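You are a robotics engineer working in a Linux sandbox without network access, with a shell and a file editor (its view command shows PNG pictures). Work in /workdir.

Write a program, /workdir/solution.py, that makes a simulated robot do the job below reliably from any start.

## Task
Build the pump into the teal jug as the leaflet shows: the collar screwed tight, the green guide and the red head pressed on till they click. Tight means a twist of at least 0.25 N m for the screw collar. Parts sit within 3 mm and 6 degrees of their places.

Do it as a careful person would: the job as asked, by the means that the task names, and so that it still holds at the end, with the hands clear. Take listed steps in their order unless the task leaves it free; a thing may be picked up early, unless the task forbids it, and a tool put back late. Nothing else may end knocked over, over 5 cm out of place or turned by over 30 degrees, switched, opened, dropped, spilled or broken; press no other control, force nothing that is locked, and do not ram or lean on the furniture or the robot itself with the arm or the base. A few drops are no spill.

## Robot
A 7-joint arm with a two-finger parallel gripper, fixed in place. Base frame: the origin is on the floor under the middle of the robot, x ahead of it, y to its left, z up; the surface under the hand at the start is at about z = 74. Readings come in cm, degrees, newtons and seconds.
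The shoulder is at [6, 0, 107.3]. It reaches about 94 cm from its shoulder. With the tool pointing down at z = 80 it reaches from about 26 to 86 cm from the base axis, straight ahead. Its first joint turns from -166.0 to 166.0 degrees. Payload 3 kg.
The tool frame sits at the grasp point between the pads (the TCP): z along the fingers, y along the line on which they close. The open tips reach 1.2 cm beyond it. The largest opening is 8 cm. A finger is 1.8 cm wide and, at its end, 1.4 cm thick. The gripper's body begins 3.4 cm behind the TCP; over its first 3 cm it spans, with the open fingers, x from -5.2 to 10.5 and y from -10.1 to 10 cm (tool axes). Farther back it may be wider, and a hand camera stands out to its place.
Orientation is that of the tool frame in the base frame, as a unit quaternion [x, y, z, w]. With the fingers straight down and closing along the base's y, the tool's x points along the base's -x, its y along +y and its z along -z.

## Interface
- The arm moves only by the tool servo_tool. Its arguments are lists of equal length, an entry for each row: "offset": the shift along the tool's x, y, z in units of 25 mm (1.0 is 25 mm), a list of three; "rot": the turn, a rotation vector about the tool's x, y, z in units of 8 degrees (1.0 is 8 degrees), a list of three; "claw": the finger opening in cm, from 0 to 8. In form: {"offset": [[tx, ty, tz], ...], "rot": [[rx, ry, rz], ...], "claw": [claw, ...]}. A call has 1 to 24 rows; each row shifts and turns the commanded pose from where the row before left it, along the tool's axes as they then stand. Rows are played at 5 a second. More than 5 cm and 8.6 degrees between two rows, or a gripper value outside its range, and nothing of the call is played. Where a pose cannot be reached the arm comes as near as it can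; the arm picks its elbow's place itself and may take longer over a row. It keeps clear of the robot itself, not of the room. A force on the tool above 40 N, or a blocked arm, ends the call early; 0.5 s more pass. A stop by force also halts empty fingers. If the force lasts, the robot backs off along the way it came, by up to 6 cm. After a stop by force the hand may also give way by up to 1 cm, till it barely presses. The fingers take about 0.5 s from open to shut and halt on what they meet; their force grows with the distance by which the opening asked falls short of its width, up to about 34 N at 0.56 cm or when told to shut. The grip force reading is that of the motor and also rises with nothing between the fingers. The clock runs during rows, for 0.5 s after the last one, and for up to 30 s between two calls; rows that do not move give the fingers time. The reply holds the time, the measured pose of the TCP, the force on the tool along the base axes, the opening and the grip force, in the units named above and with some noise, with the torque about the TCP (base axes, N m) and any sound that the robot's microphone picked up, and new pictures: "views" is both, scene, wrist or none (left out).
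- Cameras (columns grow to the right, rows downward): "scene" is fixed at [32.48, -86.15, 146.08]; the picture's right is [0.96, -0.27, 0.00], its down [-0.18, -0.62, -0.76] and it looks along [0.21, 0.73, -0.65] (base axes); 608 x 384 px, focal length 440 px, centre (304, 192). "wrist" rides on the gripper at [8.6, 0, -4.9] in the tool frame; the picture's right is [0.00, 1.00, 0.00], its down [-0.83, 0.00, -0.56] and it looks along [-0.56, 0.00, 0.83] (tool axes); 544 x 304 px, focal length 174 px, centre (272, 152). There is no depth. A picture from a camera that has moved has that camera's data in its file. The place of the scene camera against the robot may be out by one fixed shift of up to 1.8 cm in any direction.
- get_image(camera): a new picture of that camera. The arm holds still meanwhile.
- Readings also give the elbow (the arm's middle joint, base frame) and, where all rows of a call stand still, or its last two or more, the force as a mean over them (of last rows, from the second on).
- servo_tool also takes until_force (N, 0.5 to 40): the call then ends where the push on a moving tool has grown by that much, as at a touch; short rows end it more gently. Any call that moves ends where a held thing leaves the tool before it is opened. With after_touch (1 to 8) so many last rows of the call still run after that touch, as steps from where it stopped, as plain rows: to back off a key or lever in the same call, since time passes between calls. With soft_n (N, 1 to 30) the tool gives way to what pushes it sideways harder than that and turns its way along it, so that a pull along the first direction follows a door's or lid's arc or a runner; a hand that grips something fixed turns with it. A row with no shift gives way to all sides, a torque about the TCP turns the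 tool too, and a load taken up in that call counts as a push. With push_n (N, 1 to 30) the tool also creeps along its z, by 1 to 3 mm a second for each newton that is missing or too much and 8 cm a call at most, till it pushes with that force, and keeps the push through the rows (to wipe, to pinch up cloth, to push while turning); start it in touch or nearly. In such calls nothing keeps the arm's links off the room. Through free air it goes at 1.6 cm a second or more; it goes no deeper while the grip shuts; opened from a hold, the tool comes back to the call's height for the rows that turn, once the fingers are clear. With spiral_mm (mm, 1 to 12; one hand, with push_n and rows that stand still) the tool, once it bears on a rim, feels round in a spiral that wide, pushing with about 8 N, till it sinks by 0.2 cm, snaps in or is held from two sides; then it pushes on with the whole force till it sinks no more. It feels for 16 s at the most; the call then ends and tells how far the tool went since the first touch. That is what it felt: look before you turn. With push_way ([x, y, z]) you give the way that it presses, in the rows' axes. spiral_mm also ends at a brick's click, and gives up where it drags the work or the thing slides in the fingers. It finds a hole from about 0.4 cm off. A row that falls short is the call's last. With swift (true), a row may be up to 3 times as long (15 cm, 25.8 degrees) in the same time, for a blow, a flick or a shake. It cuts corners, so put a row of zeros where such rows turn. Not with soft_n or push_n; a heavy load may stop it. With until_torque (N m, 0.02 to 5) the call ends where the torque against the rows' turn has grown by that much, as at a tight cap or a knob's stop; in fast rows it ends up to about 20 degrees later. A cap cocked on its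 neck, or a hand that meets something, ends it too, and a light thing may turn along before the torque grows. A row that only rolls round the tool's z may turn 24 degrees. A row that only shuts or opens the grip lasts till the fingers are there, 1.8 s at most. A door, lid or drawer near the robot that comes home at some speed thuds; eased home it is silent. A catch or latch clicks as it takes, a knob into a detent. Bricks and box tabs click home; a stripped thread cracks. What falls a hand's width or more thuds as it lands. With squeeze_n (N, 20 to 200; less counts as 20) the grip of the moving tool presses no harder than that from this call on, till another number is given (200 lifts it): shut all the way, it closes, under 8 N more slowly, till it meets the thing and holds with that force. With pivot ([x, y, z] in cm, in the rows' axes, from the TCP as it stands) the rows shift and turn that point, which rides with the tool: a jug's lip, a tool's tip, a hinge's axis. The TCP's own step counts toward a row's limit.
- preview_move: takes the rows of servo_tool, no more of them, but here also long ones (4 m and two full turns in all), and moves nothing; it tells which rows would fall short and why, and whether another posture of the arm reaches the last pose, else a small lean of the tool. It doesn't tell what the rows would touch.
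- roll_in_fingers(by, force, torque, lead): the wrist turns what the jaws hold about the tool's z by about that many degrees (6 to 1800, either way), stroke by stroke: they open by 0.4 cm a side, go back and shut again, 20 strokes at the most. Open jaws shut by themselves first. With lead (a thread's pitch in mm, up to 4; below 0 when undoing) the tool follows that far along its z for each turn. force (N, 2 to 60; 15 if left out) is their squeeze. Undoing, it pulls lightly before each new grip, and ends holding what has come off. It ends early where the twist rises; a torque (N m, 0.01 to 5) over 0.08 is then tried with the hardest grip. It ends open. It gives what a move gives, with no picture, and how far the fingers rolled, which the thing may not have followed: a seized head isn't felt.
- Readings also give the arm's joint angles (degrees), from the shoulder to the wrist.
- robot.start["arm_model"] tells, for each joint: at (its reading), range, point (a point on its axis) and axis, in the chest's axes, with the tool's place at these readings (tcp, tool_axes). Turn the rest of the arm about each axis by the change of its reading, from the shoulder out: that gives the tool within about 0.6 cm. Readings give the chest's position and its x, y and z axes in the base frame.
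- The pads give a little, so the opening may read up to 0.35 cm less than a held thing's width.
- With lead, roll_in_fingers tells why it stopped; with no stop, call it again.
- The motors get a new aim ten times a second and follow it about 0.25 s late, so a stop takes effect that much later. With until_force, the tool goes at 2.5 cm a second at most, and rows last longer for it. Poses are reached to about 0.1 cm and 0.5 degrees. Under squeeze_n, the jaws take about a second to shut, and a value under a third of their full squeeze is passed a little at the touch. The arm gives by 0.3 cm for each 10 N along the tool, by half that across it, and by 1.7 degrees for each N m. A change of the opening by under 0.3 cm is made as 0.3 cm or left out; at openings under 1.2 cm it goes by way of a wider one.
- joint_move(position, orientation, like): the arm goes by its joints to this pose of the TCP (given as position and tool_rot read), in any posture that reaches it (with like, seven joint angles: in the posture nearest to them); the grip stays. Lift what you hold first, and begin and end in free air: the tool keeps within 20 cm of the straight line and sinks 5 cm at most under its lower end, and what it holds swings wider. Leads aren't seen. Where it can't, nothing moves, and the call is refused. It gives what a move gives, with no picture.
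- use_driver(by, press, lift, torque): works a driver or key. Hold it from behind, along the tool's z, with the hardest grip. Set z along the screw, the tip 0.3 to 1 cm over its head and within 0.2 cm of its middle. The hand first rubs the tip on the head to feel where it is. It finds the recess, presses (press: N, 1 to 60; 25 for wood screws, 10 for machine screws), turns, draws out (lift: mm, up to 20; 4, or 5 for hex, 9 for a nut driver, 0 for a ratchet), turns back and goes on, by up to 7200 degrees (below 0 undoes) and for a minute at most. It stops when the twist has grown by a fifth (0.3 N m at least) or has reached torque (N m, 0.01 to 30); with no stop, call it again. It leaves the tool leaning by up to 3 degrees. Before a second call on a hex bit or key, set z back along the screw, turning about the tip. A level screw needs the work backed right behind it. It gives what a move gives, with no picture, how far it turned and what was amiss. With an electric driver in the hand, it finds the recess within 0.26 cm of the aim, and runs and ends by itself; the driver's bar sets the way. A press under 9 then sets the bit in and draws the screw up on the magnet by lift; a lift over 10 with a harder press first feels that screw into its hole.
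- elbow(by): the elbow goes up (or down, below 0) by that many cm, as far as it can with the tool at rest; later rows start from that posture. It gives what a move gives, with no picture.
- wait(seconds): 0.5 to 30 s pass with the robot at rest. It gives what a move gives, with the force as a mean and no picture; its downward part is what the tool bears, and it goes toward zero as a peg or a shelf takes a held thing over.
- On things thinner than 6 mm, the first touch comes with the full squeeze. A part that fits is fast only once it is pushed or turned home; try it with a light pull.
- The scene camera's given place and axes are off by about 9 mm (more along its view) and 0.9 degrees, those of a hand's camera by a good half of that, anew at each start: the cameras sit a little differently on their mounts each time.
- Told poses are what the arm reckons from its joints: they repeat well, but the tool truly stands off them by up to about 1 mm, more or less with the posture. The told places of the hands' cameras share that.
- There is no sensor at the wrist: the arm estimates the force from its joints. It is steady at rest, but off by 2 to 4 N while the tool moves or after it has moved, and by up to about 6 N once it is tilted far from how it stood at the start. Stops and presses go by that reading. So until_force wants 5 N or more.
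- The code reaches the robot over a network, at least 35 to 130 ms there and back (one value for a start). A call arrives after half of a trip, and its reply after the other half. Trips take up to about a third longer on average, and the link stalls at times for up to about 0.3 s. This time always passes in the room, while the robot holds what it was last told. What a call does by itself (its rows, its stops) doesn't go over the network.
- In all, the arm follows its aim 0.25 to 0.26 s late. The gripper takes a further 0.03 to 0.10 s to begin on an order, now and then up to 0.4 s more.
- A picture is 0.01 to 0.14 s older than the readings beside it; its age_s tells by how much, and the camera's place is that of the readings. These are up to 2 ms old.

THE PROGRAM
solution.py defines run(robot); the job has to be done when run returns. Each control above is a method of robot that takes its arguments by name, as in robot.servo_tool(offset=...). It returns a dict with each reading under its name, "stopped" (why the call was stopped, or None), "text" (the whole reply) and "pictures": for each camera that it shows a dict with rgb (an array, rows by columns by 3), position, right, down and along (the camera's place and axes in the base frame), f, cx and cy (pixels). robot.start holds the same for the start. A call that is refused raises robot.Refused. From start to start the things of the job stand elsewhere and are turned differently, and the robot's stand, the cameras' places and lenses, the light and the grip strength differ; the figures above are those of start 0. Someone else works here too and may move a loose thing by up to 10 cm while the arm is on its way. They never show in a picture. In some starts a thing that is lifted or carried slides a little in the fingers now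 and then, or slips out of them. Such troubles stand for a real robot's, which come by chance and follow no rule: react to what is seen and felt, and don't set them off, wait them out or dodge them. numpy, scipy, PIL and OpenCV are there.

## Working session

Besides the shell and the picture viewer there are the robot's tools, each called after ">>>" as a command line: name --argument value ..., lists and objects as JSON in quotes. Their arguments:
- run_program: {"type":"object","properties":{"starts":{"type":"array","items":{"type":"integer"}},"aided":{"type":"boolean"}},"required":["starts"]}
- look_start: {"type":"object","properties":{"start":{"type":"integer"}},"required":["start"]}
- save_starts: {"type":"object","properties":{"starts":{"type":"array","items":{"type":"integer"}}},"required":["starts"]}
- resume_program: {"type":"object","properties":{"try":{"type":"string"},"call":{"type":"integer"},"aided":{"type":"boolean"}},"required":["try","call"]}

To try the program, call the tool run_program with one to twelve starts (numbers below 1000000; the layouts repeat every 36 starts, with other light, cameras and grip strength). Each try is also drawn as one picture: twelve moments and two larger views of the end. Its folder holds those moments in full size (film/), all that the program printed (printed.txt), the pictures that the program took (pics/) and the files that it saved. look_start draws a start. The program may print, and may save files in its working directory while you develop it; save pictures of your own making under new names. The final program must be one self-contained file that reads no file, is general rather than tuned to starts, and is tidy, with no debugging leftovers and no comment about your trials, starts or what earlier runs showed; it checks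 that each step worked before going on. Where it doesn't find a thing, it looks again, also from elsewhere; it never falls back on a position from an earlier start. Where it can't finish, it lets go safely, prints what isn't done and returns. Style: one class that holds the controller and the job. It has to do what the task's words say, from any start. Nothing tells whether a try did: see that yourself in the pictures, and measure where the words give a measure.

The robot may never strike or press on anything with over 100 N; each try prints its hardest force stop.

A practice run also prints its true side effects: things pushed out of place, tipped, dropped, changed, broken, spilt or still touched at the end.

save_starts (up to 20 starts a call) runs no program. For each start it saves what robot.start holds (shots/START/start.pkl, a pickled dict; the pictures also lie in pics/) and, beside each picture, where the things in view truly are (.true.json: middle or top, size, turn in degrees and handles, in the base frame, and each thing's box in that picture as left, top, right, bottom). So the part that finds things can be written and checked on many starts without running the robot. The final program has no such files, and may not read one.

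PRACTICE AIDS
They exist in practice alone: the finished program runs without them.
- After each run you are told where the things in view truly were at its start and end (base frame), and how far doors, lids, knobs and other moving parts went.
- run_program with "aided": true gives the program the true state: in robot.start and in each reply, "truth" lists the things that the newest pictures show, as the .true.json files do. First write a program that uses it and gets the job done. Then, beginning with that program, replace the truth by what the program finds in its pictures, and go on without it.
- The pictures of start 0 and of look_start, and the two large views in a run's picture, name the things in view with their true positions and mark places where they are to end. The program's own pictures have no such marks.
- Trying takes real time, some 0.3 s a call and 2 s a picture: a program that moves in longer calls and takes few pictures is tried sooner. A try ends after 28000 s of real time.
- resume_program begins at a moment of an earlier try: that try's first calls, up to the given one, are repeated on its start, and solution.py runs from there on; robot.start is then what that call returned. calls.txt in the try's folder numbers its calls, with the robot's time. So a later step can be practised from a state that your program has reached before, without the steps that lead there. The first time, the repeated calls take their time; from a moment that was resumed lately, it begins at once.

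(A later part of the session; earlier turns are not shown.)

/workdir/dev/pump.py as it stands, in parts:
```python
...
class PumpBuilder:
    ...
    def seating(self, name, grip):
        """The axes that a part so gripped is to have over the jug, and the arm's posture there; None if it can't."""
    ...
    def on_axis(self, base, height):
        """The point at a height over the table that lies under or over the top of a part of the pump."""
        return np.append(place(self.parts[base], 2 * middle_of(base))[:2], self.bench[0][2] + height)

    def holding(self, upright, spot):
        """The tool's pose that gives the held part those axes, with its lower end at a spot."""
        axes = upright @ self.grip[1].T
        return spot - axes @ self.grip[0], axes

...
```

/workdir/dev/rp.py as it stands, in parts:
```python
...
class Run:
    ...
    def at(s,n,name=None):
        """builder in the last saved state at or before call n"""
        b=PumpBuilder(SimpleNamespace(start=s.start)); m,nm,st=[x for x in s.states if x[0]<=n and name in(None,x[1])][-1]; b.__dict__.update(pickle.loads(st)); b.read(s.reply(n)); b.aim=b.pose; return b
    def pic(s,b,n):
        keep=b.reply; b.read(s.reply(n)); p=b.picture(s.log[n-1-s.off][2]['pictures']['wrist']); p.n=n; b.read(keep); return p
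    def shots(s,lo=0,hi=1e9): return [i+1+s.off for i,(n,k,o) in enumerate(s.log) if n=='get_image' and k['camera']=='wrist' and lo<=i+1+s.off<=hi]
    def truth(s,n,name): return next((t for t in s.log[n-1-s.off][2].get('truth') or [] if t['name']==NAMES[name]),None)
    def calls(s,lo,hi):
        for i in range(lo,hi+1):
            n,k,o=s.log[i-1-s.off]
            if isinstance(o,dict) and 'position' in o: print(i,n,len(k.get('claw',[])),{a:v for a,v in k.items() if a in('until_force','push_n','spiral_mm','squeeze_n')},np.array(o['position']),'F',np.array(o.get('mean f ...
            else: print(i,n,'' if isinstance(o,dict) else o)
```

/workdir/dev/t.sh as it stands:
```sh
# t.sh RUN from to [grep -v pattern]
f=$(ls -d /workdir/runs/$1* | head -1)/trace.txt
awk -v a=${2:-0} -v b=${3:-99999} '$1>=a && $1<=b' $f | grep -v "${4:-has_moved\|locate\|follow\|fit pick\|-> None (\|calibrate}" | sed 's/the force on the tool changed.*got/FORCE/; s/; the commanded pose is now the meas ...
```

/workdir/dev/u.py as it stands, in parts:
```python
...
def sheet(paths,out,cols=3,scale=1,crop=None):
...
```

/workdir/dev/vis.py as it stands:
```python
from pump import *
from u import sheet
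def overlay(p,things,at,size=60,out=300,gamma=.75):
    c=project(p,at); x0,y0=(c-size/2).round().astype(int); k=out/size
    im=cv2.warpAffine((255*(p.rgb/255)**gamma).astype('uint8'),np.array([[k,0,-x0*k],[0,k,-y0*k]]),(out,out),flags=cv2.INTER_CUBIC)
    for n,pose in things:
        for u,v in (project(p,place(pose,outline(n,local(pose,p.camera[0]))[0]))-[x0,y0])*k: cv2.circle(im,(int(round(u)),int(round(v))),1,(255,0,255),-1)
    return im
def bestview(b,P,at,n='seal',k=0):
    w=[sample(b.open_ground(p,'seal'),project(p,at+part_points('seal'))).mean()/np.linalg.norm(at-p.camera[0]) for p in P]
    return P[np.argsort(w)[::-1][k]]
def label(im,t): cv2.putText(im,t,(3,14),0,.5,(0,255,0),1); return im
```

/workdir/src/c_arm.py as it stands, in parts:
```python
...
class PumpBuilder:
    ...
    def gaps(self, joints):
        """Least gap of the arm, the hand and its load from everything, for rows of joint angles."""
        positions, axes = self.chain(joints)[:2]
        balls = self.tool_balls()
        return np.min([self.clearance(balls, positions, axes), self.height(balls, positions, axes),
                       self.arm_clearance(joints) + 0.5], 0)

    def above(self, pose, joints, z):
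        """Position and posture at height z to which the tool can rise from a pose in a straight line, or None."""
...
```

```bash
cd /workdir; sh dev/t.sh 034_start5 257 400 | head -50; echo ======; sh dev/t.sh 034_start16 60 150 | head -24; echo; sh dev/t.sh 034_start16 1330 1420 | head -14; echo ====;  sh dev/t.sh 034_start28 1080 1170 | head -12; echo ===; sh dev/t.sh 034_start3 735 770
```

```text
 264 fit measure_grip barrel 1 share 0.77 d [ 0.04 0.06 -0.01] [-0. -0.02 0.52] err [-0.06 0.03 -0.02] tilt 83.7/84
 265 pick barrel -> (True, 2.41)
 269 | stopped in row 7: FORCE z 2.41 F [ 0.1 -0.7 0.2]
 273 let_go -> [-8.01 44.65 0.75]
 279 find barrel 2 True 1.24=0.68+0.82 (([-10.4 , 38.58, 1.36]), 'err [-0.06 -0.05 0.04] tilt 84.1/84')
 279 direct_grasp barrel -> op 3.8 st 9.9 h 62 tilt 0 j [ 14. 24. -0. 145. -0. 12. -48.]
 286 fit measure_grip barrel 1 share 0.81 d [-0.03 0.03 -0.04] [-0. -0.1 -0.19] err [-0.12 -0.06 0.01] tilt 83.6/84
 287 pick barrel -> (True, 2.39)
 292 fit measure_grip barrel 1 share 0.87 d [-0.05 -0.03 -0.11] [-0.1 -0.08 -0.03] err [0.07 0.02 0.02] tilt 0.3/1
 295 | stopped in row 24: FORCE z 17.02 F [ 2.1 1.5 -0.8]
 299 let_go -> [ 0.17 -0.09 7.01]
 306 push 30 -> [ 0.26 0.08 15.94]
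 313 fit inspect barrel 2 share 0.42 d [ 0.04 0.05 -0.27] [ 1.89 -0.36 -0.02] err [ -4.49 0.06 -13.4 ] tilt 1.9/97
 313 inspect barrel -> -0.27
 316 bore_shades -> [-1.62 -1.6 -1.6 -1.59 -1.61 -1.67 -1.7 -1.76 -1.72 -1.14 -0.45 -0.14]
 323 find ball 2 True 0.99=0.74+0.54 (([-22.99, -11.98, 0.65]), 'err [-0.08 0.13 0.03] tilt 0.0/25')
 323 direct_grasp ball -> op 2.6 st 0.7 h -20 tilt 0 j [-48. 29. -0. 136. -0. 16. -28.]
 333 find ball 2 False 0.00=0.00+0.00 
 357 find ball 8 False 0.60=0.20+0.42 
 388 find ball 18 False 0.68=0.18+0.50 
======
 63 find seal 2 True 1.07=0.83+0.65 (([-8.7 , 4.18, 0.76]), 'err [ 0.08 0.07 -0.25] tilt 178.3/170')
 69 find seal 2 True 1.06=0.82+0.65 (([-8.79, 4.24, 0.8 ]), 'err [-0.03 0.04 -0.21] tilt 178.7/170')
 69 find barrel 2 False 0.44=0.17+0.27 
 69 pick seal -> (False, 0.0)
 75 find seal 2 True 1.09=0.81+0.69 (([-8.8 , 4.23, 0.79]), 'err [-0.03 0.03 -0.22] tilt 178.4/170')
 75 find barrel 2 False 0.79=0.16+0.63 
 75 any_grasp seal -> ('op 4.4 st 0.3 h 57 tilt 33 j [ 73. 40. -8. 135. 3. -27. 8.]', (([ 0.16, 0. , 32.71, -0.05, 0.3 , 0.46, 0.58, -0. , 1.41]), (0.40)))
 95 find seal 2 True 1.07=0.81+0.66 (([-8.76, 4.27, 0.77]), 'err [ 0.07 0.09 -0.24] tilt 179.0/170')
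 95 any_grasp seal -> ('op 4.7 st 0.4 h 52 tilt 32 j [ 79. 41. -10. 134. 13. -25. 8.]', (([ 0.14, 0. , 32.42, -0.98, 0.4 , 0.52, 0.6 , 0.04, 1.66]), (0.40)))
 113 find seal 2 True 1.08=0.80+0.68 (([-8.56, 4.23, 0.79]), 'err [ 0.04 0.1 -0.32] tilt 179.4/170')
 113 any_grasp seal -> ('op 4.4 st 0.3 h 54 tilt 32 j [ 74. 40. -7. 134. 9. -26. 7.]', (([ 0.15, 0. , 32.1 , 0.16, 0.31, 0.2 , 0.63, -0.04, 1.29]), (0.42)))
 133 find seal 2 True 1.19=0.84+0.77 (([-8.54, 4.32, 0.77]), 'err [ 0.1 0.08 -0.34] tilt 178.0/170')
 133 any_grasp seal -> ('op 5.1 st 0.3 h 54 tilt 32 j [ 76. 41. -8. 134. 11. -26. 6.]', (([ 0.15, 0. , 32.24, -0.53, 0.3 , 0.27, 0.62, -0.08, 1.92]), (0.41)))

1332 find guide 2 True 1.38=0.85+0.87 (([-5.93, 5.08, 1.45]), 'err [-0. -0.04 0.04] tilt 0.0/0')
1332 direct_grasp guide -> op 4.5 st 1.3 h -170 tilt 45 j [117. 54. -50. 121. -49. 7. -56.]
1339 | stopped in row 10: FORCE z 3.53 F [-0.2 0.5 -0.2]
1351 find guide 2 True 1.36=0.85+0.85 (([-5.95, 5.05, 1.45]), 'err [ 0. -0.07 0.04] tilt 0.0/0')
1351 direct_grasp guide -> op 4.5 st 1.3 h -170 tilt 45 j [117. 54. -50. 121. -49. 7. -55.]
1358 | stopped in row 10: FORCE z 3.49 F [-0.1 -0.4 0.6]
1370 find guide 2 True 1.38=0.85+0.88 (([-5.94, 5.08, 1.45]), 'err [-0.01 -0.05 0.04] tilt 0.0/0')
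1370 direct_grasp guide -> op 4.5 st 1.3 h -170 tilt 45 j [117. 54. -50. 121. -49. 7. -56.]
1377 | stopped in row 10: FORCE z 3.52 F [-0.1 -2. 1.1]
1389 find guide 2 True 1.37=0.85+0.86 (([-5.94, 5.06, 1.45]), 'err [ 0. -0.06 0.04] tilt 0.0/0')
1389 direct_grasp guide -> op 4.5 st 1.3 h -170 tilt 45 j [117. 54. -50. 121. -49. 7. -56.]
1396 | stopped in row 10: FORCE z 3.47 F [ 0.3 0. -0.1]
1408 find guide 2 True 1.38=0.85+0.87 (([-5.94, 5.06, 1.45]), 'err [ 0. -0.05 0.04] tilt 0.0/0')
1408 direct_grasp guide -> op 4.5 st 1.3 h -170 tilt 45 j [117. 54. -50. 121. -49. 7. -56.]
====
1095 find head 2 True 0.92=0.69+0.49 (([-8.61, 2.17, 1.2 ]), 'err [-0.17 0.18 -1.25] tilt 0.0/21 yaw 3.5')
1095 direct_grasp head -> op 4.9 st 2.1 h 40 tilt 30 j [ 88. 40. -19. 135. 16. -18. 20.]
1111 find head 2 True 1.00=0.71+0.56 (([-8.59, 2.18, 1.2 ]), 'err [-0.16 0.21 -1.25] tilt 0.0/21 yaw 3.7')
1111 direct_grasp head -> op 4.9 st 2.1 h 40 tilt 30 j [ 88. 40. -19. 135. 16. -18. 20.]
1127 find head 2 True 0.93=0.70+0.50 (([-8.58, 2.17, 1.2 ]), 'err [-0.15 0.19 -1.25] tilt 0.0/21 yaw 3.2')
1127 direct_grasp head -> op 4.9 st 2.1 h 40 tilt 30 j [ 88. 40. -19. 135. 16. -18. 20.]
1143 find head 2 True 0.93=0.69+0.50 (([-8.59, 2.16, 1.2 ]), 'err [-0.16 0.2 -1.25] tilt 0.0/21 yaw 3.8')
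1143 direct_grasp head -> op 4.9 st 2.1 h 40 tilt 30 j [ 88. 40. -19. 135. 16. -18. 20.]
1159 find head 2 True 0.94=0.70+0.51 (([-8.62, 2.2 , 1.2 ]), 'err [-0.2 0.19 -1.25] tilt 0.0/21 yaw 3.6')
1159 direct_grasp head -> op 4.9 st 2.1 h 40 tilt 30 j [ 88. 40. -19. 135. 16. -18. 20.]
===
 738 fit measure_grip head 1 share 0.82 d [-0.05 0.01 0. ] [ 0. -0.01 -0.04] err [0.04 0.03 0. ] tilt 0.3/0 yaw 0.3
 739 pick head -> (True, 3.48)
 744 fit measure_grip head 1 share 0.78 d [-0.01 -0.01 0.03] [-0. -0.12 -0.12] err [ 0.01 -0.02 -0.02] tilt 0.2/0 yaw 0.1
 752 let_go -> [ 0.03 0.02 19.04]
 755 | stopped in row 14: FORCE z 22.65 F [-1. -0.1 2.2]
 756 | heard: snap | stopped in row 4: the force on the tool passed its limit at 40 N (the readings are from after the stop) z 22.15 F [ 0.1 -0.1 1.2]
 757 push 30 -> [ 0.08 -0.05 22.13]
 764 fit inspect head 2 share 0.77 d [0.04 0.01 0.04] [-0.61 -0.38 -1.05] err [-0.35 0.05 -0. ] tilt 0.7/1 yaw -9.0
 764 inspect head -> 0.04
 764 aim_spout -> True
```

```bash
cd /workdir/dev; cat > q7.py <<'E'
from rp import *
R=Run('034_start5'); R.calls(292,313); b=R.at(300)
ims=[]
for n in R.shots(292,316):
    p=R.pic(b,n); ims.append((255*(p.rgb/255)**.75).astype('uint8')); print(n,R.truth(n,'barrel'))
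sheet(ims,'m.png',cols=2,scale=1)
E
OMP_NUM_THREADS=1 python q7.py | cut -c1-150
```

```text
292 get_image 
293 servo_tool 2 {} [ 61.92 -24.28  98.5 ] F [ 1.9  1.7 -2.7] op 2.39  
294 servo_tool 9 {'until_force': 12} [ 61.94 -24.29  96.43] F [ 2.2  1.8 -1.9] op 2.39  
295 servo_tool 24 {'until_force': 12} [ 61.94 -24.33  91.02] F [ 2.1  1.5 -0.8] op 2.39  stopped in row 24: the force on the tool
296 servo_tool 5 {} [ 61.95 -24.32  91.  ] F [ 2.31  1.62 -1.64] op 2.39  
297 servo_tool 1 {} [ 61.95 -24.32  91.  ] F [ 2.45  1.74 -1.78] op 2.39  
298 servo_tool 4 {} [ 61.92 -24.35  90.99] F [ 2.54  2.72 -1.59] op 4.48  
299 servo_tool 3 {} [ 61.9  -24.37  94.95] F [ 0.9  2.1 -2.2] op 4.48  
300 servo_tool 1 {} [ 61.91 -24.37  94.94] F [ 0.84  1.83 -2.05] op 2.39  
301 servo_tool 2 {} [ 61.88 -24.39 100.  ] F [ 1.6  1.8 -1.6] op 2.39  
302 joint_move 0 {} [ 61.83 -25.02 100.02] F [0.7 0.1 0.8] op 2.39  
303 servo_tool 3 {} [ 61.89 -24.95  94.57] F [ 0.4 -0.5  0.8] op 2.39  
304 servo_tool 15 {'until_force': 8} [ 61.92 -24.92  90.22] F [ 1.6 -0.6  2.4] op 2.39  
305 servo_tool 10 {'push_n': 30} [ 62.01 -24.9   89.92] F [-7.    5.43 25.25] op 2.39  
306 servo_tool 2 {} [ 62.01 -24.93  89.94] F [0.6 0.  8.5] op 2.39  
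307 servo_tool 4 {} [ 61.78 -25.02  94.25] F [ 0.8 -0.9  0.4] op 2.39  
308 joint_move 0 {} [ 61.88 -24.46  96.15] F [-0.4 -2.1 -1.1] op 2.39  
309 servo_tool 2 {} [ 61.89 -24.44  96.12] F [-0.36 -1.95 -1.12] op 2.39  
310 get_image 
311 joint_move 0 {} [ 62.35 -24.97  96.14] F [ 0.5 -1.7  0.3] op 2.39  
312 servo_tool 2 {} [ 62.35 -24.97  96.13] F [ 0.69 -1.49  0.35] op 2.39  
313 get_image 
292 {'name': 'pump barrel', 'centre': [61.8, -25.0, 95.7], 'size': [3.7, 3.7, 13.2], 'yaw': 168.0, 'tilt': 1, 'foot_top_z': [89.1, 102.3]}
310 {'name': 'pump barrel', 'centre': [61.9, -20.4, 95.9], 'size': [3.7, 3.7, 13.2], 'yaw': -179.0, 'tilt': 97, 'foot_top_z': [92.9, 98.9]}
313 {'name': 'pump barrel', 'centre': [66.4, -25.0, 95.9], 'size': [3.7, 3.7, 13.2], 'yaw': 92.0, 'tilt': 97, 'foot_top_z': [92.9, 99.0]}
316 {'name': 'pump barrel', 'centre': [70.1, -23.0, 91.5], 'size': [3.7, 3.7, 13.2], 'yaw': 97.0, 'tilt': 57, 'foot_top_z': [86.0, 97.0]}
```

View /workdir/dev/m.png

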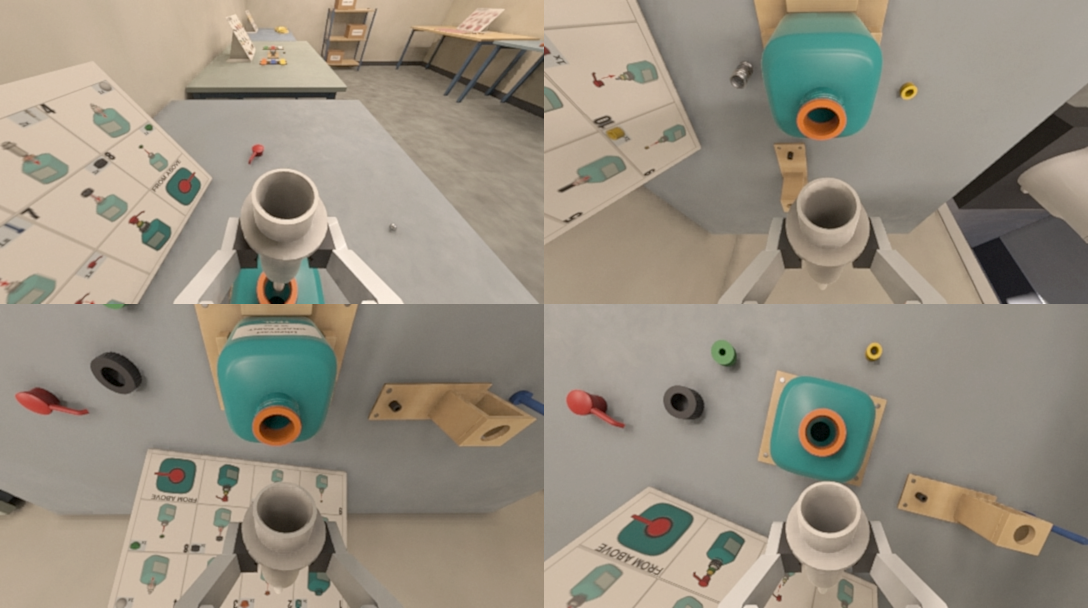

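```bash
cd /workdir; for r in runs/033_* runs/034_*; do awk '/let_go/{l=$0} /insert barrel/{n=split(l,a,/[][]/); split(a[2],b," "); printf "%s ",b[3]}' $r/trace.txt; done; echo; cat runs/03[34]*/trace.txt | awk '$2=="fit" && $3=="inspect"{print $4,$7}' | sort | awk '{if($1!=p){printf "\n%s ",$1;c=0} if(c++<6) printf "%s ",$2; p=$1}'; echo; cd dev; cat > q7.py <<'E'
from rp import *
for tag,n in (('034_start26',181),('034_start5',128),('034_start7',None)):
    R=Run(tag)
    if n is None:
        n=[m for m,nm,_ in R.states if nm=='set_down']; print(n); n=n[-1]
    b=R.at(n,'insert'); print(tag,b.held,b.pose[0],b.joints,np.linalg.norm((b.pose[0]-b.shoulder)[:2]))
    up,j=b.seating(b.held,b.grip); st=STEPS[b.held]; pose=b.holding(up,b.on_axis(st.base,st.mouth+1.5))
    for z in (0, 84, 90, 95, 100, 105, 110, 116):
        l,r=b.above(b.pose,b.joints,z),b.above(pose,j,z)
        print('  ',z,l and l[1].round(),r and r[1].round(),l and r and b.gaps(np.linspace(l[1],r[1],40)).min().round(1))
E
OMP_NUM_THREADS=1 python q7.py; python -c "
from rp import *
print(Run('034_start26').start['arm_model']['range'])"
```

```text
5.3 5.38 7.1 4.61 7.12 5.25 4.91 7.1 7.06 5.24 7.06 7.25 7.35 6.99 7.15 5.19 7.12 6.98 7.01 5.03 5.31 

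barrel 0.42 0.75 0.78 0.79 0.80 0.81 
collar 0.69 0.70 0.76 0.77 0.78 0.78 
guide 0.74 0.74 0.78 0.79 0.80 0.80 
head 0.75 0.77 0.79 0.80 0.80 0.82 
piston 0.81 0.82 0.83 0.83 0.84 0.84 
ring 0.79 0.84 0.85 0.86 0.86 0.86 
seal 0.71 0.71 0.73 0.74 0.77 0.78 
034_start26 barrel [40.32 15.35 80.36] [ 29.2   9.4  -4.2 159.4   4.1  11.3  41. ] 37.59538535512038
   0 [ 29.   9.  -4. 159.   4.  11.  41.] [ 42.  40.  -8.  91. -57. 109. -44.] -2.3
   84 [ 24.  10.  -0. 148.   0.  23.  44.] [ 42.  40.  -8.  91. -57. 109. -44.] -2.5
   90 None [ 42.  40.  -8.  91. -57. 109. -44.] None
   95 None [ 42.  40.  -8.  91. -57. 109. -44.] None
   100 None [ 42.  39.  -8.  91. -57. 109. -45.] None
   105 None [ 42.  35.  -8.  91. -59. 112. -48.] None
   110 None [ 42.  31.  -7.  90. -61. 114. -52.] None
   116 None [ 42.  28.  -7.  87. -64. 117. -58.] None
034_start5 seal [39.36  4.71 79.91] [-37.7  12.2  42.4 156.4 -28.7  31.3   1.7] 33.702155717401816
   0 [-38.  12.  42. 156. -29.  31.   2.] [-20.  28.  -2. 103. -10.  61. -36.] -0.9
   84 [  8.   9.   1. 145.  -8.  40. -14.] [-20.  28.  -2. 103. -10.  61. -36.] -0.2
   90 [  7.   0.   3. 145.  -7.  49. -15.] [-20.  28.  -2. 103. -10.  61. -36.] 0.2
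   95 None [-20.  24.  -1. 101. -10.  66. -36.] None
   100 None [-20.  21.  -1.  99. -10.  72. -37.] None
   105 None [-20.  19.  -1.  95. -10.  78. -38.] None
   110 None [-20.  18.  -1.  89.  -9.  84. -39.] None
   116 None [-20.  17.  -1.  81.  -9.  93. -40.] None
[84, 105, 846]
034_start7 head [48.39 57.44 80.88] [ 57.8  47.6  -3.3  87.8 -10.7  42.9  83.2] 71.36821281214768
   0 [ 58.  48.  -3.  88. -11.  43.  83.] [  19.   37.   35.   84.  -27.   75. -203.] -1.1
   84 [ 58.  44.  -3.  89. -10.  45.  83.] [  19.   37.   35.   84.  -27.   75. -203.] -0.6
   90 [ 58.  39.  -3.  89. -10.  51.  82.] [  19.   37.   35.   84.  -27.   75. -203.] -0.2
   95 [ 57.  35.  -2.  87. -10.  56.  81.] [  19.   37.   35.   84.  -27.   75. -203.] 0.0
   100 [ 57.  32.  -2.  85. -10.  61.  80.] [  18.   37.   37.   82.  -27.   78. -203.] 1.9
   105 [ 57.  30.  -2.  81. -10.  68.  79.] [  15.   36.   43.   78.  -29.   85. -203.] 6.3
   110 [57. 29. -2. 75. -9. 74. 78.] [  14.   37.   48.   71.  -31.   92. -203.] 10.0
   116 [57. 30. -2. 65. -9. 83. 77.] None None
[[-164.0, 164.0], [-99.0, 99.0], [-164.0, 164.0], [6.0, 174.0], [-164.0, 164.0], [-33.0, 179.0], [-209.0, 119.0]]
```

```bash
cd /workdir; wc -l src/*.py; cat mk.sh; cat solution.py; cat src/a_head.py src/b_parts.py
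```

```text
  188 src/a_head.py
  235 src/b_parts.py
  267 src/c_arm.py
  255 src/d_see.py
  164 src/e_plan.py
  452 src/f_job.py
 1561 total
cd /workdir; cat src/[a-z]_*.py > dev/pump.py
import sys
sys.path.insert(0,'/workdir/dev')
from drop import run
"""Builds the paint pump into the teal jug, in the order that the leaflet shows.

Lengths are in cm, angles in degrees and forces in N.  A pose is a pair
(position, axes).  The bench frame has its origin on the table under the jug's
neck, x towards the leaflet and y to the left.  A part's frame has its origin
in the middle of the end that points down in the pump, and z along its axis.
"""
from collections import namedtuple
from types import SimpleNamespace

import cv2
import numpy as np
from scipy.ndimage import maximum_filter
from scipy.optimize import minimize
from scipy.spatial.transform import Rotation

UP = np.array([0.0, 0.0, 1.0])
EYE = np.eye(3)
TABLE_Z = 74.0
CAMERA_IN_TOOL = np.array([8.6, 0.0, -4.9])
STIFFNESS = 22.0  # of the arm, in N per cm
# The forearm as balls: place along it and across it from the wrist, and radius.
FOREARM = np.array([(0, 0, 5.4), (0, 4, 5.4), (0, 7.5, 5.4), (-6, 8, 4.5), (-12, 7.5, 4.3), (-18, 5, 4.8),
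                    (-24, 1, 5.8), (-31, 0, 6)])
MOUNT_SPREAD = [0.4, 0.4, 0.8, 0.4, 0.4, 0.4]

# Fixtures as boxes in the bench frame: x from, x to, y from, y to, height.
PLATES = [(-7, 7, -8.5, 8.5, 0.6), (3, 9, 15.5, 30.5, 0.6)]
CRADLE = [(-6.2, 6.2, -3.4, 3.4, 3.0), (-3.4, 3.4, -6.2, 6.2, 3.0)]
STAND = [(3.8, 8.2, 24.3, 30, 7.8), (5.3, 6.7, 17.2, 18.6, 2.4)]
SCREWS = [(x, y) for x in (-5.9, 5.9) for y in (-7.4, 7.4)] + [(3.9, 16.4), (8.1, 16.4)]
JUG_HALF, JUG_CORNER, JUG_SHOULDER, NECK_TOP = 5.0, 2.0, 11.6, 13.4
# The leaflet leans back from the middle of its foot: depth, half width, height.
LEAFLET = np.array([12.8, 21.2, 27.2])
TABLE_EDGE_X, WALL_X = -37.0, 37.0

# The steps in their order.  Heights are those of a part's lower end over the table.
#   stations: where along its axis the part may be gripped, best first;  width: its width there
#   lean: best pitch of the hand;  base: the part whose axis it has to meet
#   mouth: height at which it meets the pump;  engaged: height from which it may be let go;  seat: height at home
#   rim: height of what the fingers would land on;  push: force with which the hand brings it in
#   tips: opening of the fingertips that press it home, if it needs that
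Step = namedtuple("Step", "stations width squeeze lean base mouth engaged seat rim push tips")
STEPS = {
    "seal": Step((1.35,), 3.7, 20, 0, "neck", 13.4, 13.15, 12.2, 13.4, 16, 1.9),
    "barrel": Step((9.9, 8.6, 7.4), 2.55, 30, 0, "seal", 13.7, 7.6, 2.18, 13.7, 12, 1.4),
    "ball": Step((0.65,), 1.3, 20, 0, "barrel", 15.4, 16.2, 8.15, 15.4, 8, None),
    "spring": Step((3.3, 2.6), 1.85, 30, 0, "barrel", 15.4, 14.4, 8.6, 15.4, 8, None),
    "piston": Step((5.2, 6.2, 4.2), 1.0, 30, 0, "barrel", 15.4, 14.2, 12.57, 15.4, 24, 0.0),
    "collar": Step((1.4,), 4.7, 30, -35, "barrel", 19.6, 13.35, 13.0, 11.6, 8, None),
    "guide": Step((1.3,), 3.2, 30, 0, "piston", 19.6, 15.3, 14.66, 14.35, 14, 1.4),
    "ring": Step((0.75,), 2.1, 20, 0, "piston", 19.6, 18.0, 16.36, 16.36, 8, 1.4),
    "head": Step((2.1,), 3.58, 30, 0, "piston", 19.6, 19.25, 18.42, 17.6, 24, 0.0),
}
Grasp = namedtuple("Grasp", "pose joints opening width station room")
PUSH_FITS, SNAP_FITS = ("seal", "barrel", "piston", "guide", "head"), ("guide", "head")
COLLAR_HOME, COLLAR_WAIST = 12.35, 1.55  # height of the tight collar, and of the grip over its lower end
COLLAR_GRIP = np.array([0.3, 0.0, 0.4])  # the point of the tool that lies on the collar's axis while it screws
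TIGHT = 0.25  # N m
TRAVEL_Z = 100.0  # height to which the hand has to be able to rise from wherever it goes
HOVER = 4.0  # height from which the hand takes its last look at a part
SPOUT_HEADING = -90.0  # against the jug's heading
# Spots of the bench to look at, and from which heading: round the jug, and farther out.
NEAR_SPOTS = [(-16, -25, 0), (-14, 0, 0), (-16, 28, 0), (0, 36, 90), (12, 20, 180), (12, 0, 180), (6, -24, 180),
              (0, -12, 90)]
FAR_SPOTS = [(-4, -42, 0), (-26, -38, -90), (-28, -12, 0), (-28, 14, 0), (-22, 44, 90), (6, 46, 0), (0, 12, -90),
             (16, 34, -90), (16, -34, 90), (8, 0, 90)]


# -------------------------------------------------------------------- geometry

def unit(v):
    return v / np.linalg.norm(v, axis=-1, keepdims=True)


def grid(*axes):
    return np.stack(np.meshgrid(*axes, indexing="ij"), -1).reshape(-1, len(axes)).astype(float)


def wrap(angle):
    return (angle + 180) % 360 - 180


def ramp(value, low, high):
    return np.clip((value - low) / (high - low), 0, 1)


def turn(axis, angle):
    """Rotation matrix (or matrices) about an axis."""
    return Rotation.from_rotvec(np.multiply.outer(angle, axis), degrees=True).as_matrix()


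def turn_between(a, b):
    """Rotation vector that carries the axes a onto the axes b."""
    return Rotation.from_matrix(b @ np.swapaxes(a, -1, -2)).as_rotvec(degrees=True)


def heading_of(v):
    return np.degrees(np.arctan2(v[..., 1], v[..., 0]))


def tilt_of(axes):
    return np.degrees(np.arccos(np.clip(axes[..., 2, 2], -1, 1)))


def place(pose, points):
    """Points given in the frame of a pose, in the frame that the pose is given in."""
    return np.asarray(points, float) @ pose[1].T + pose[0]


def local(pose, points):
    return (points - pose[0]) @ pose[1]


def compose(outer, inner):
    return place(outer, inner[0]), outer[1] @ inner[1]


def relative(outer, pose):
    return local(outer, pose[0]), outer[1].T @ pose[1]


def on_table(x, y, heading):
    return np.array([x, y, TABLE_Z]), turn(UP, heading)


def tool_axes(heading, pitch=0.0, roll=0.0):
    """Fingers down, the camera looking along `heading`; `pitch` swings the fingers that way, `roll` across it."""
    return turn(UP, heading) @ turn(EYE[0], roll) @ turn(-EYE[1], pitch) @ np.diag([-1.0, 1, -1])


def box_distance(offsets, half):
    """Signed distance of points from a box with the given half sizes."""
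    d = np.abs(offsets) - half
    return np.linalg.norm(np.maximum(d, 0), axis=-1) + np.minimum(d.max(-1), 0)


def box_points(x0, x1, y0, y1, top):
    return grid([x0, x1], [y0, y1], np.linspace(0, top, 4))


def finger_balls(opening):
    """The two fingers as balls (x, y, z, radius) in the tool frame, for one opening or for an array of them."""
    balls = [(x, y, z, 0.2) for x in (-0.7, 0, 0.7) for y in (0.2, 1.2) for z in (1.0, 0.3, -0.4)]
    balls += [(x, y, z, 0.5) for x in (-0.55, 0.55) for y, z in ((1.4, -1.2), (2.0, -2.1), (2.1, -3), (1.5, -2.8))]
    balls = np.array(balls) + np.multiply.outer(opening, [[0, 0.5, 0, 0]])
    return np.concatenate([balls, balls * [1, -1, 1, 1]], -2)


def carried(balls, positions, axes):
    """The centres of balls that ride on the tool, for each of its poses."""
    return positions[:, None] + balls[..., :3] @ np.swapaxes(axes, 1, 2)


def hand_balls():
    """The gripper's body, the camera and the last link as balls in the tool frame."""
    span = np.linspace(-9.2, 9.2, 17)
    return np.vstack([
        grid([-1.1, 1.1], span, [-4.3], [0.9]), grid([-1.4, 1.4], span[::2], [-5.8], [1.0]),
        grid([-1.5, 1.5], np.linspace(-8.7, 8.7, 9), [-7.6, -9.6], [1.5]),
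        grid([-4.7, -3.5], [-1.2, 0, 1.2], [-4.8, -6.2, -7.7], [0.6]),
        grid([9.15], [-0.6, 0.6], [-6.4], [1.7]), [(4, 0, -8.8, 0.9), (5.4, 0, -8.2, 0.9), (6.8, 0, -7.7, 0.9)],
        grid([-1.6, 1.6], [-7], [-12.6], [2.1]), [(0, 6, -12, 1.8), (0, 8.5, -11.5, 1.8)],
        grid([0], [0], [-14.3, -16.5, -19, -22, -25], [4.7])])


def rim_points(x0, x1, y0, y1, z, margin):
    """Points round a rectangle, `margin` outside it."""
    return np.vstack([grid([x0 - margin, x1 + margin], np.linspace(y0 + 1, y1 - 1, 9), [z]),
                      grid(np.linspace(x0 + 1, x1 - 1, 7), [y0 - margin, y1 + margin], [z])])


def leaflet_rim(margin, foot):
    """Points along the lower sides of the leaflet and so many along its foot, `margin` outside it."""
    depth, half, top = LEAFLET
    face = np.vstack([grid([-margin], np.linspace(1 - half, half - 1, foot)),
                      grid(np.linspace(1, 16, 10), [-half - margin, half + margin])])
    return face[:, [0, 1, 0]] * [depth, np.hypot(depth, top), top] / np.hypot(depth, top)


HAND = hand_balls()
# What the pictures show at points of a fixture: map, points and weight.
BENCH_MARKS = [("jug", grid(np.linspace(-4, 4, 4), np.linspace(-4, 4, 4), [7.5, 10]), 0.5),
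               ("wood", np.vstack([rim_points(*plate[:4], 0.3, -0.5) for plate in PLATES]), 1),
               ("wood", np.vstack([rim_points(*plate[:4], 0.3, 0.5) for plate in PLATES]), -1),
               ("wood", grid([4.3, 7.7], [24.8, 29.5], [2, 4.5, 7.4]), 0.3)]
LEAFLET_MARKS = [("paper", leaflet_rim(-0.7, 21), 1), ("paper", leaflet_rim(0.7, 21), -1),
                 ("paper", leaflet_rim(-3, 0), 0.5), ("paper", leaflet_rim(3, 0), -0.5)]


# -------------------------------------------------------------------- shapes of the parts

def tube(inner, outer, low, high):
    return [(inner, low), (outer, low), (outer, high), (inner, high)]


# Half sections (radius, height) of the round parts, counter-clockwise.
SECTIONS = {name: np.array(section, float) for name, section in {
    "neck": tube(1.6, 1.85, 0, NECK_TOP),
    "seal": [(1.38, 0), (1.5, 0), (1.52, 1.2), (1.85, 1.2), (1.85, 1.5), (1.38, 1.5)],
    "barrel": [(0, 0), (0.41, 0), (0.41, 4.9), (1.275, 5.9), (1.275, 11.45), (1.86, 11.45), (1.86, 11.75),
               (1.275, 11.75), (1.275, 13.2), (1.1, 13.2), (1.1, 6.2), (0, 6.2)],
    "ball": [(0.65 * np.sin(a), 0.65 - 0.65 * np.cos(a)) for a in np.linspace(0, np.pi, 13)],
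    "spring": tube(0.7, 0.92, 0, 4.0),
    "piston": [(0, 0), (1.0, 0), (1.0, 0.95), (0.5, 0.95), (0.5, 6.9), (0.42, 7.0), (0, 7.0)],
    "collar": [(2.0, 0), (2.35, 0), (2.35, 2.0), (1.33, 2.0), (1.33, 1.7), (2.0, 1.7)],
    "guide": [(0.54, 0), (0.94, 0), (0.94, 0.7), (1.6, 0.7), (1.6, 1.7), (0.54, 1.7)],
    "ring": tube(0.65, 1.05, 0, 1.2),
    "head": [(0, 0), (1.45, 0), (1.45, 1.0), (1.28, 1.05), (1.36, 1.6), (1.79, 2.15), (1.79, 2.25), (1.2, 2.35),
             (0, 2.4)],
}.items()}
SPOUT = np.array([(x, 0, 1.8, 0.37) for x in np.linspace(1.5, 4.8, 15)] + [(5.17, 0, 1.5, 0.37), (5.37, 0, 1.1, 0.37)])
# The ways in which a part can rest, handiest first: tilt of its axis, and turn about that axis.
# The parts that are easiest to tell come first.
RESTS = {
    "seal": [(0, 0), (74, 0), (180, 0)], "piston": [(0, 0), (95, 0)], "guide": [(0, 0), (47, 0), (90, 0), (180, 0)],
    "ring": [(0, 0), (90, 0)], "head": [(0, 0), (80, 76), (80, -76), (175, 0)],
    "collar": [(0, 0), (90, 0), (180, 0)], "barrel": [(84, 0)], "spring": [(0, 0), (90, 0)], "ball": [(0, 0)],
}


def distance_table(section):
    """Signed distance from a half section, 40 cells to the cm, from 4 cm under it."""
    solid = np.zeros((860, 260), np.uint8)
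    cv2.fillPoly(solid, [np.round((section + [0, 4]) * 40).astype(np.int32)], 1)
    return (cv2.distanceTransform(1 - solid, cv2.DIST_L2, 0) - cv2.distanceTransform(solid, cv2.DIST_L2, 0)) / 40


DISTANCES = {name: distance_table(section) for name, section in SECTIONS.items()}


def sample(image, pixels):
    """Bilinear values of an image at pixels of any array shape."""
    flat = pixels.reshape(-1, 2).astype(np.float32)
    rows = np.resize(flat, (len(flat) // 1000 + 1, 1000, 2))
    values = cv2.remap(image, rows, None, cv2.INTER_LINEAR, borderMode=cv2.BORDER_REPLICATE)
    return values.reshape((-1,) + image.shape[2:])[:len(flat)].reshape(pixels.shape[:-1] + image.shape[2:])


def part_distance(name, p):
    """Signed distance from a part of points in its frame."""
    radius, height = np.hypot(p[..., 0], p[..., 1]), p[..., 2]
    widest, top = SECTIONS[name].max(0)
    distance = np.maximum(sample(DISTANCES[name], np.stack([radius, height + 4], -1) * 40),
                          np.maximum(radius - widest, np.abs(height - top / 2) - top / 2))
    if name == "head":
        for ball in SPOUT:
            distance = np.minimum(distance, np.linalg.norm(p - ball[:3], axis=-1) - ball[3])
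    return distance


def width_at(name, stations):
    """The width of a part at some places along its axis."""
    radii = maximum_filter(((DISTANCES[name] < 0) * np.arange(260)).max(1), 11) / 40
    return 2 * radii[np.round((stations + 4) * 40).astype(int)]


def part_balls(name, pose):
    """Balls that roughly fill a part."""
    radii, heights = SECTIONS[name].T
    balls = [(0, 0, z, radii[np.abs(heights - z) < 1.1].max(initial=0.5)) for z in np.arange(0.5, heights.max(), 1.0)]
    balls = np.vstack([balls, SPOUT]) if name == "head" else np.array(balls)
    return np.column_stack([place(pose, balls[:, :3]), balls[:, 3]])


def part_points(name):
    """Points on the rims of a part, in its frame."""
    radius, height = SECTIONS[name].T
    rims = np.column_stack([radius, 0 * radius, height]) @ turn(UP, np.arange(0, 360, 15.0))
    return np.vstack([rims.reshape(-1, 3), SPOUT[:, :3] if name == "head" else np.empty((0, 3))])


def middle_of(name):
    return UP * SECTIONS[name][:, 1].max() / 2


def open_width(name):
    """The opening of the fingers that lets all of a part through."""
    return 2 * SECTIONS[name][:, 0].max() + 0.8


def gripped(name, pose, station):
    """The pose in the tool frame into which the closing jaws bring a part that they meet at a station of its axis."""
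    contact, axis = place(pose, station * UP), pose[1][:, 2]
    axes = Rotation.align_vectors([unit(axis * [1, 0, 1])], [axis])[0].as_matrix() @ pose[1]
    axes = tool_axes(0) if name == "ball" else axes
    return contact * [1, 0, 1] - station * axes[:, 2], axes


def resting_pose(name, axes, spot):
    """Pose of a part with the given axes that rests with its middle over a spot."""
    return spot - axes @ middle_of(name) * [1, 1, 0] - UP * (part_points(name) @ axes[2]).min(), axes


def resting_freedom(pose):
    """The shifts and turns by which a resting part may differ from the pose that is supposed."""
    return [0.3, 0.3, 0.01, 0.05, 0.05, 3] if tilt_of(pose[1]) < 1 else [0.3, 0.3, 0.05, 1.5, 1.5, 3]


def outline(name, eye):
    """The edges of a part that show from `eye`, all in the part's frame.

    Gives points, tangents, outward directions across the line of sight, and which points are on the silhouette.
    """
    section = SECTIONS[name]
    sides = np.roll(section, -1, 0) - section
    normals = unit(sides[:, ::-1] * [1, -1])
    rows = []
    for corner, side, before, after in zip(section, sides, np.roll(normals, 1, 0), normals):
        if corner[0] > 0.01 and before[0] * after[1] > before[1] * after[0]:
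            angles = np.linspace(0, 2 * np.pi, int(16 + 18 * corner[0]), endpoint=False)
            towards = np.column_stack([eye[0] * np.cos(angles) + eye[1] * np.sin(angles), 0 * angles + eye[2]]) - corner
            faces = np.sum(towards @ np.transpose([before, after]) > 0, 1)
            shown = (faces == 1) | ((faces == 2) & (before @ after < 0.3))
            rows += [(*corner, *unit(before + after), angle, 0) for angle in angles[shown]]
        count = int(np.linalg.norm(side) / 0.2) + 1
        for spot in corner + np.outer((np.arange(count) + 0.5) / count, side) if after[0] > 0.2 else []:
            cosine = (spot[0] - after[1] * (eye[2] - spot[1]) / after[0]) / (np.hypot(*eye[:2]) + 1e-6)
            if abs(cosine) < 1:
                rows += [(*spot, *after, np.arctan2(eye[1], eye[0]) + way * np.arccos(cosine), 1) for way in (1, -1)]
    radius, height, outward, upward, angle, limb = np.transpose(rows)[..., None]
    radial = np.hstack([np.cos(angle), np.sin(angle), 0 * angle])
    points, normals = radius * radial + height * UP, outward * radial + upward * UP
    tangents = np.where(limb, outward * UP - upward * radial, np.cross(UP, radial))
    if name == "head":
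        centres, along = np.tile(SPOUT[1:-1], (2, 1)), np.tile(unit(SPOUT[2:, :3] - SPOUT[:-2, :3]), (2, 1))
        across = unit(np.cross(along, eye - centres[:, :3])) * np.repeat([1, -1], len(SPOUT) - 2)[:, None]
        points = np.vstack([points, centres[:, :3] + across * centres[:, 3:]])
        tangents, normals = np.vstack([tangents, along]), np.vstack([normals, across])
    sight = unit(eye - points)
    across = unit(np.cross(tangents, sight))
    across *= np.sign((across * normals).sum(1, keepdims=True))
    steps = np.arange(0.08, 6, 0.12)[:, None, None]
    visible = part_distance(name, points + 0.04 * normals + steps * sight).min(0) > 0
    silhouette = part_distance(name, points + 0.12 * across + (2 * steps - 6) * sight).min(0) > 0
    return points[visible], tangents[visible], across[visible], silhouette[visible]


# -------------------------------------------------------------------- pictures

# Colours against the table's grey: hue, spread of the hue and least chroma.
HUES = {"head": (-4, 16, 0.55), "seal": (-39, 11, 0.65), "ring": (-80, 13, 0.7), "guide": (-136, 20, 0.45),
        "piston": (122, 24, 0.27), "jug": (180, 20, 0.3), "wood": (-57, 18, 0.25)}


def project(picture, points):
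    """Pixels (column, row) of points."""
    q = local(picture.camera, points)
    return q[..., :2] / np.maximum(q[..., 2:], 0.1) * picture.f + picture.centre


def blur(image, sigma):
    return cv2.GaussianBlur(image.astype(np.float32), (0, 0), sigma)


def table_grey(rgb):
    """Median colour of the nearly neutral pixels in the middle of a picture."""
    rows, columns = rgb.shape[:2]
    pixels = rgb[rows // 8:3 * rows // 4, columns // 5:4 * columns // 5].reshape(-1, 3) + 4
    return np.median(pixels[np.ptp(pixels, axis=1) < 0.3 * pixels.max(1)], 0)


def background(light, cell):
    """Brightness of what surrounds each pixel, over 15 cells."""
    small = cv2.resize(light, None, fx=1 / cell, fy=1 / cell, interpolation=cv2.INTER_AREA)
    small = cv2.medianBlur(np.clip(small * 50 + 180, 0, 255).astype(np.uint8), 15)
    return (cv2.resize(blur(small, 1), light.shape[::-1]) - 179.5) / 50


def glints(light):
    """By how much each pixel outshines the brightest line through it: high at small highlights only."""
    lines = [cv2.line(np.zeros((11, 11), np.uint8), (5 + x, 5 + y), (5 - x, 5 - y), 1)
             for x, y in ((5, 0), (5, 2), (4, 4), (2, 5), (0, 5), (-2, 5), (-4, 4), (-5, 2))]
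    return light - np.max([cv2.morphologyEx(light, cv2.MORPH_OPEN, line) for line in lines], 0)


def evidence_maps(rgb, grey):
    """For each thing a map of how much the pixels look like it, from 0 to 1."""
    red, light, blue = np.moveaxis(np.log((blur(rgb, 0.7) + 4) / grey).astype(np.float32), -1, 0)
    hue, chroma = np.degrees(np.arctan2(blue - light, red - light)), np.hypot(blue - light, red - light)
    maps = {name: ramp(chroma, 0.7 * least, least) * ramp(np.abs(wrap(hue - middle)), spread + 8, spread)
            for name, (middle, spread, least) in HUES.items()}
    neutral, relief = ramp(chroma, 0.3, 0.2), light - background(light, 8)
    maps["collar"] = ramp(chroma, 0.45, 0.3) * ramp(relief, -0.2, -0.5)
    maps["barrel"] = neutral * ramp(relief + 2 * (red - blue - background(red - blue, 8)), 0.08, 0.35)
    maps["wood"] *= 1 - maps["seal"]
    maps["paper"] = ramp(chroma, 0.35, 0.25) * ramp(light + 2 * (red - blue), 0.25, 0.5)
    maps["spring"] = ramp(blur(np.abs(light - blur(light, 2)), 1), 0.02, 0.08) * blur(neutral, 1) ** 4
    maps["ball"] = np.maximum(maps["spring"], ramp(background(np.minimum(chroma, 0.4), 2) - chroma, 0.08, 0.2))
    maps["ball"] *= cv2.dilate(ramp(glints(blue), 0.1, 0.3), cv2.getStructuringElement(cv2.MORPH_ELLIPSE, (17, 17)))
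    return {name: values.astype(np.float32) for name, values in maps.items()}


def uncovered(picture, clouds, margin=2):
    """Mask of the pixels outside the convex hulls of some point clouds, and off the picture's border."""
    mask = np.pad(np.ones(np.subtract(picture.rgb.shape[:2], 2), np.uint8), 1)
    for cloud in clouds:
        cloud = cloud[local(picture.camera, cloud)[:, 2] > 1]
        if len(cloud) > 2:
            cv2.fillConvexPoly(mask, cv2.convexHull(np.round(project(picture, cloud)).astype(np.int32)), 0)
    return cv2.erode(mask, np.ones((2 * margin + 1,) * 2, np.uint8)).astype(np.float32)


def finger_clouds(picture):
    """Pad and shank of each finger as they stand in a picture."""
    pad = grid([-0.9, 0.9], [0, 1.4], [1.2, -0.7])
    shank = np.vstack([grid([-1, 1], [0.5, 1.6], [-0.7]), grid([-1.1, 1.1], [0.9, 2.7], [-2.4, -3.4])])
    return [place(picture.tool, (cloud + [0, picture.opening / 2, 0]) * [1, side, 1])
            for cloud in (pad, shank) for side in (1, -1)]


def nearest_edges(rgb, pixels, normals, reach):
    """Offsets along the normals, up to `reach` pixels, of the nearest clear edges, and their strengths."""
    steps = np.arange(-reach - 1, reach + 1.01, 0.25)
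    line = pixels[:, None] + normals[:, None] * steps[:, None]
    profile = np.mean([sample(rgb, line + side * normals[:, None, ::-1] * [1, -1]) for side in (-1, 0, 1)], 0)
    slope, steps = np.linalg.norm(profile[:, 4:] - profile[:, :-4], axis=2), steps[2:-2]
    peaks = slope >= maximum_filter(slope, (1, 3))
    best = (peaks * np.minimum(slope, 22) * np.exp(-1.5 * (steps / reach) ** 2))[:, 2:-2].argmax(1) + 2
    around = np.clip(best[:, None] + np.arange(-4, 5), 0, len(steps) - 1)
    slope = np.take_along_axis(slope, around, 1)
    weights = np.maximum(slope - 0.5 * slope.max(1, keepdims=True), 0) + 1e-9
    return (weights * steps[around]).sum(1) / weights.sum(1), slope.max(1)
```

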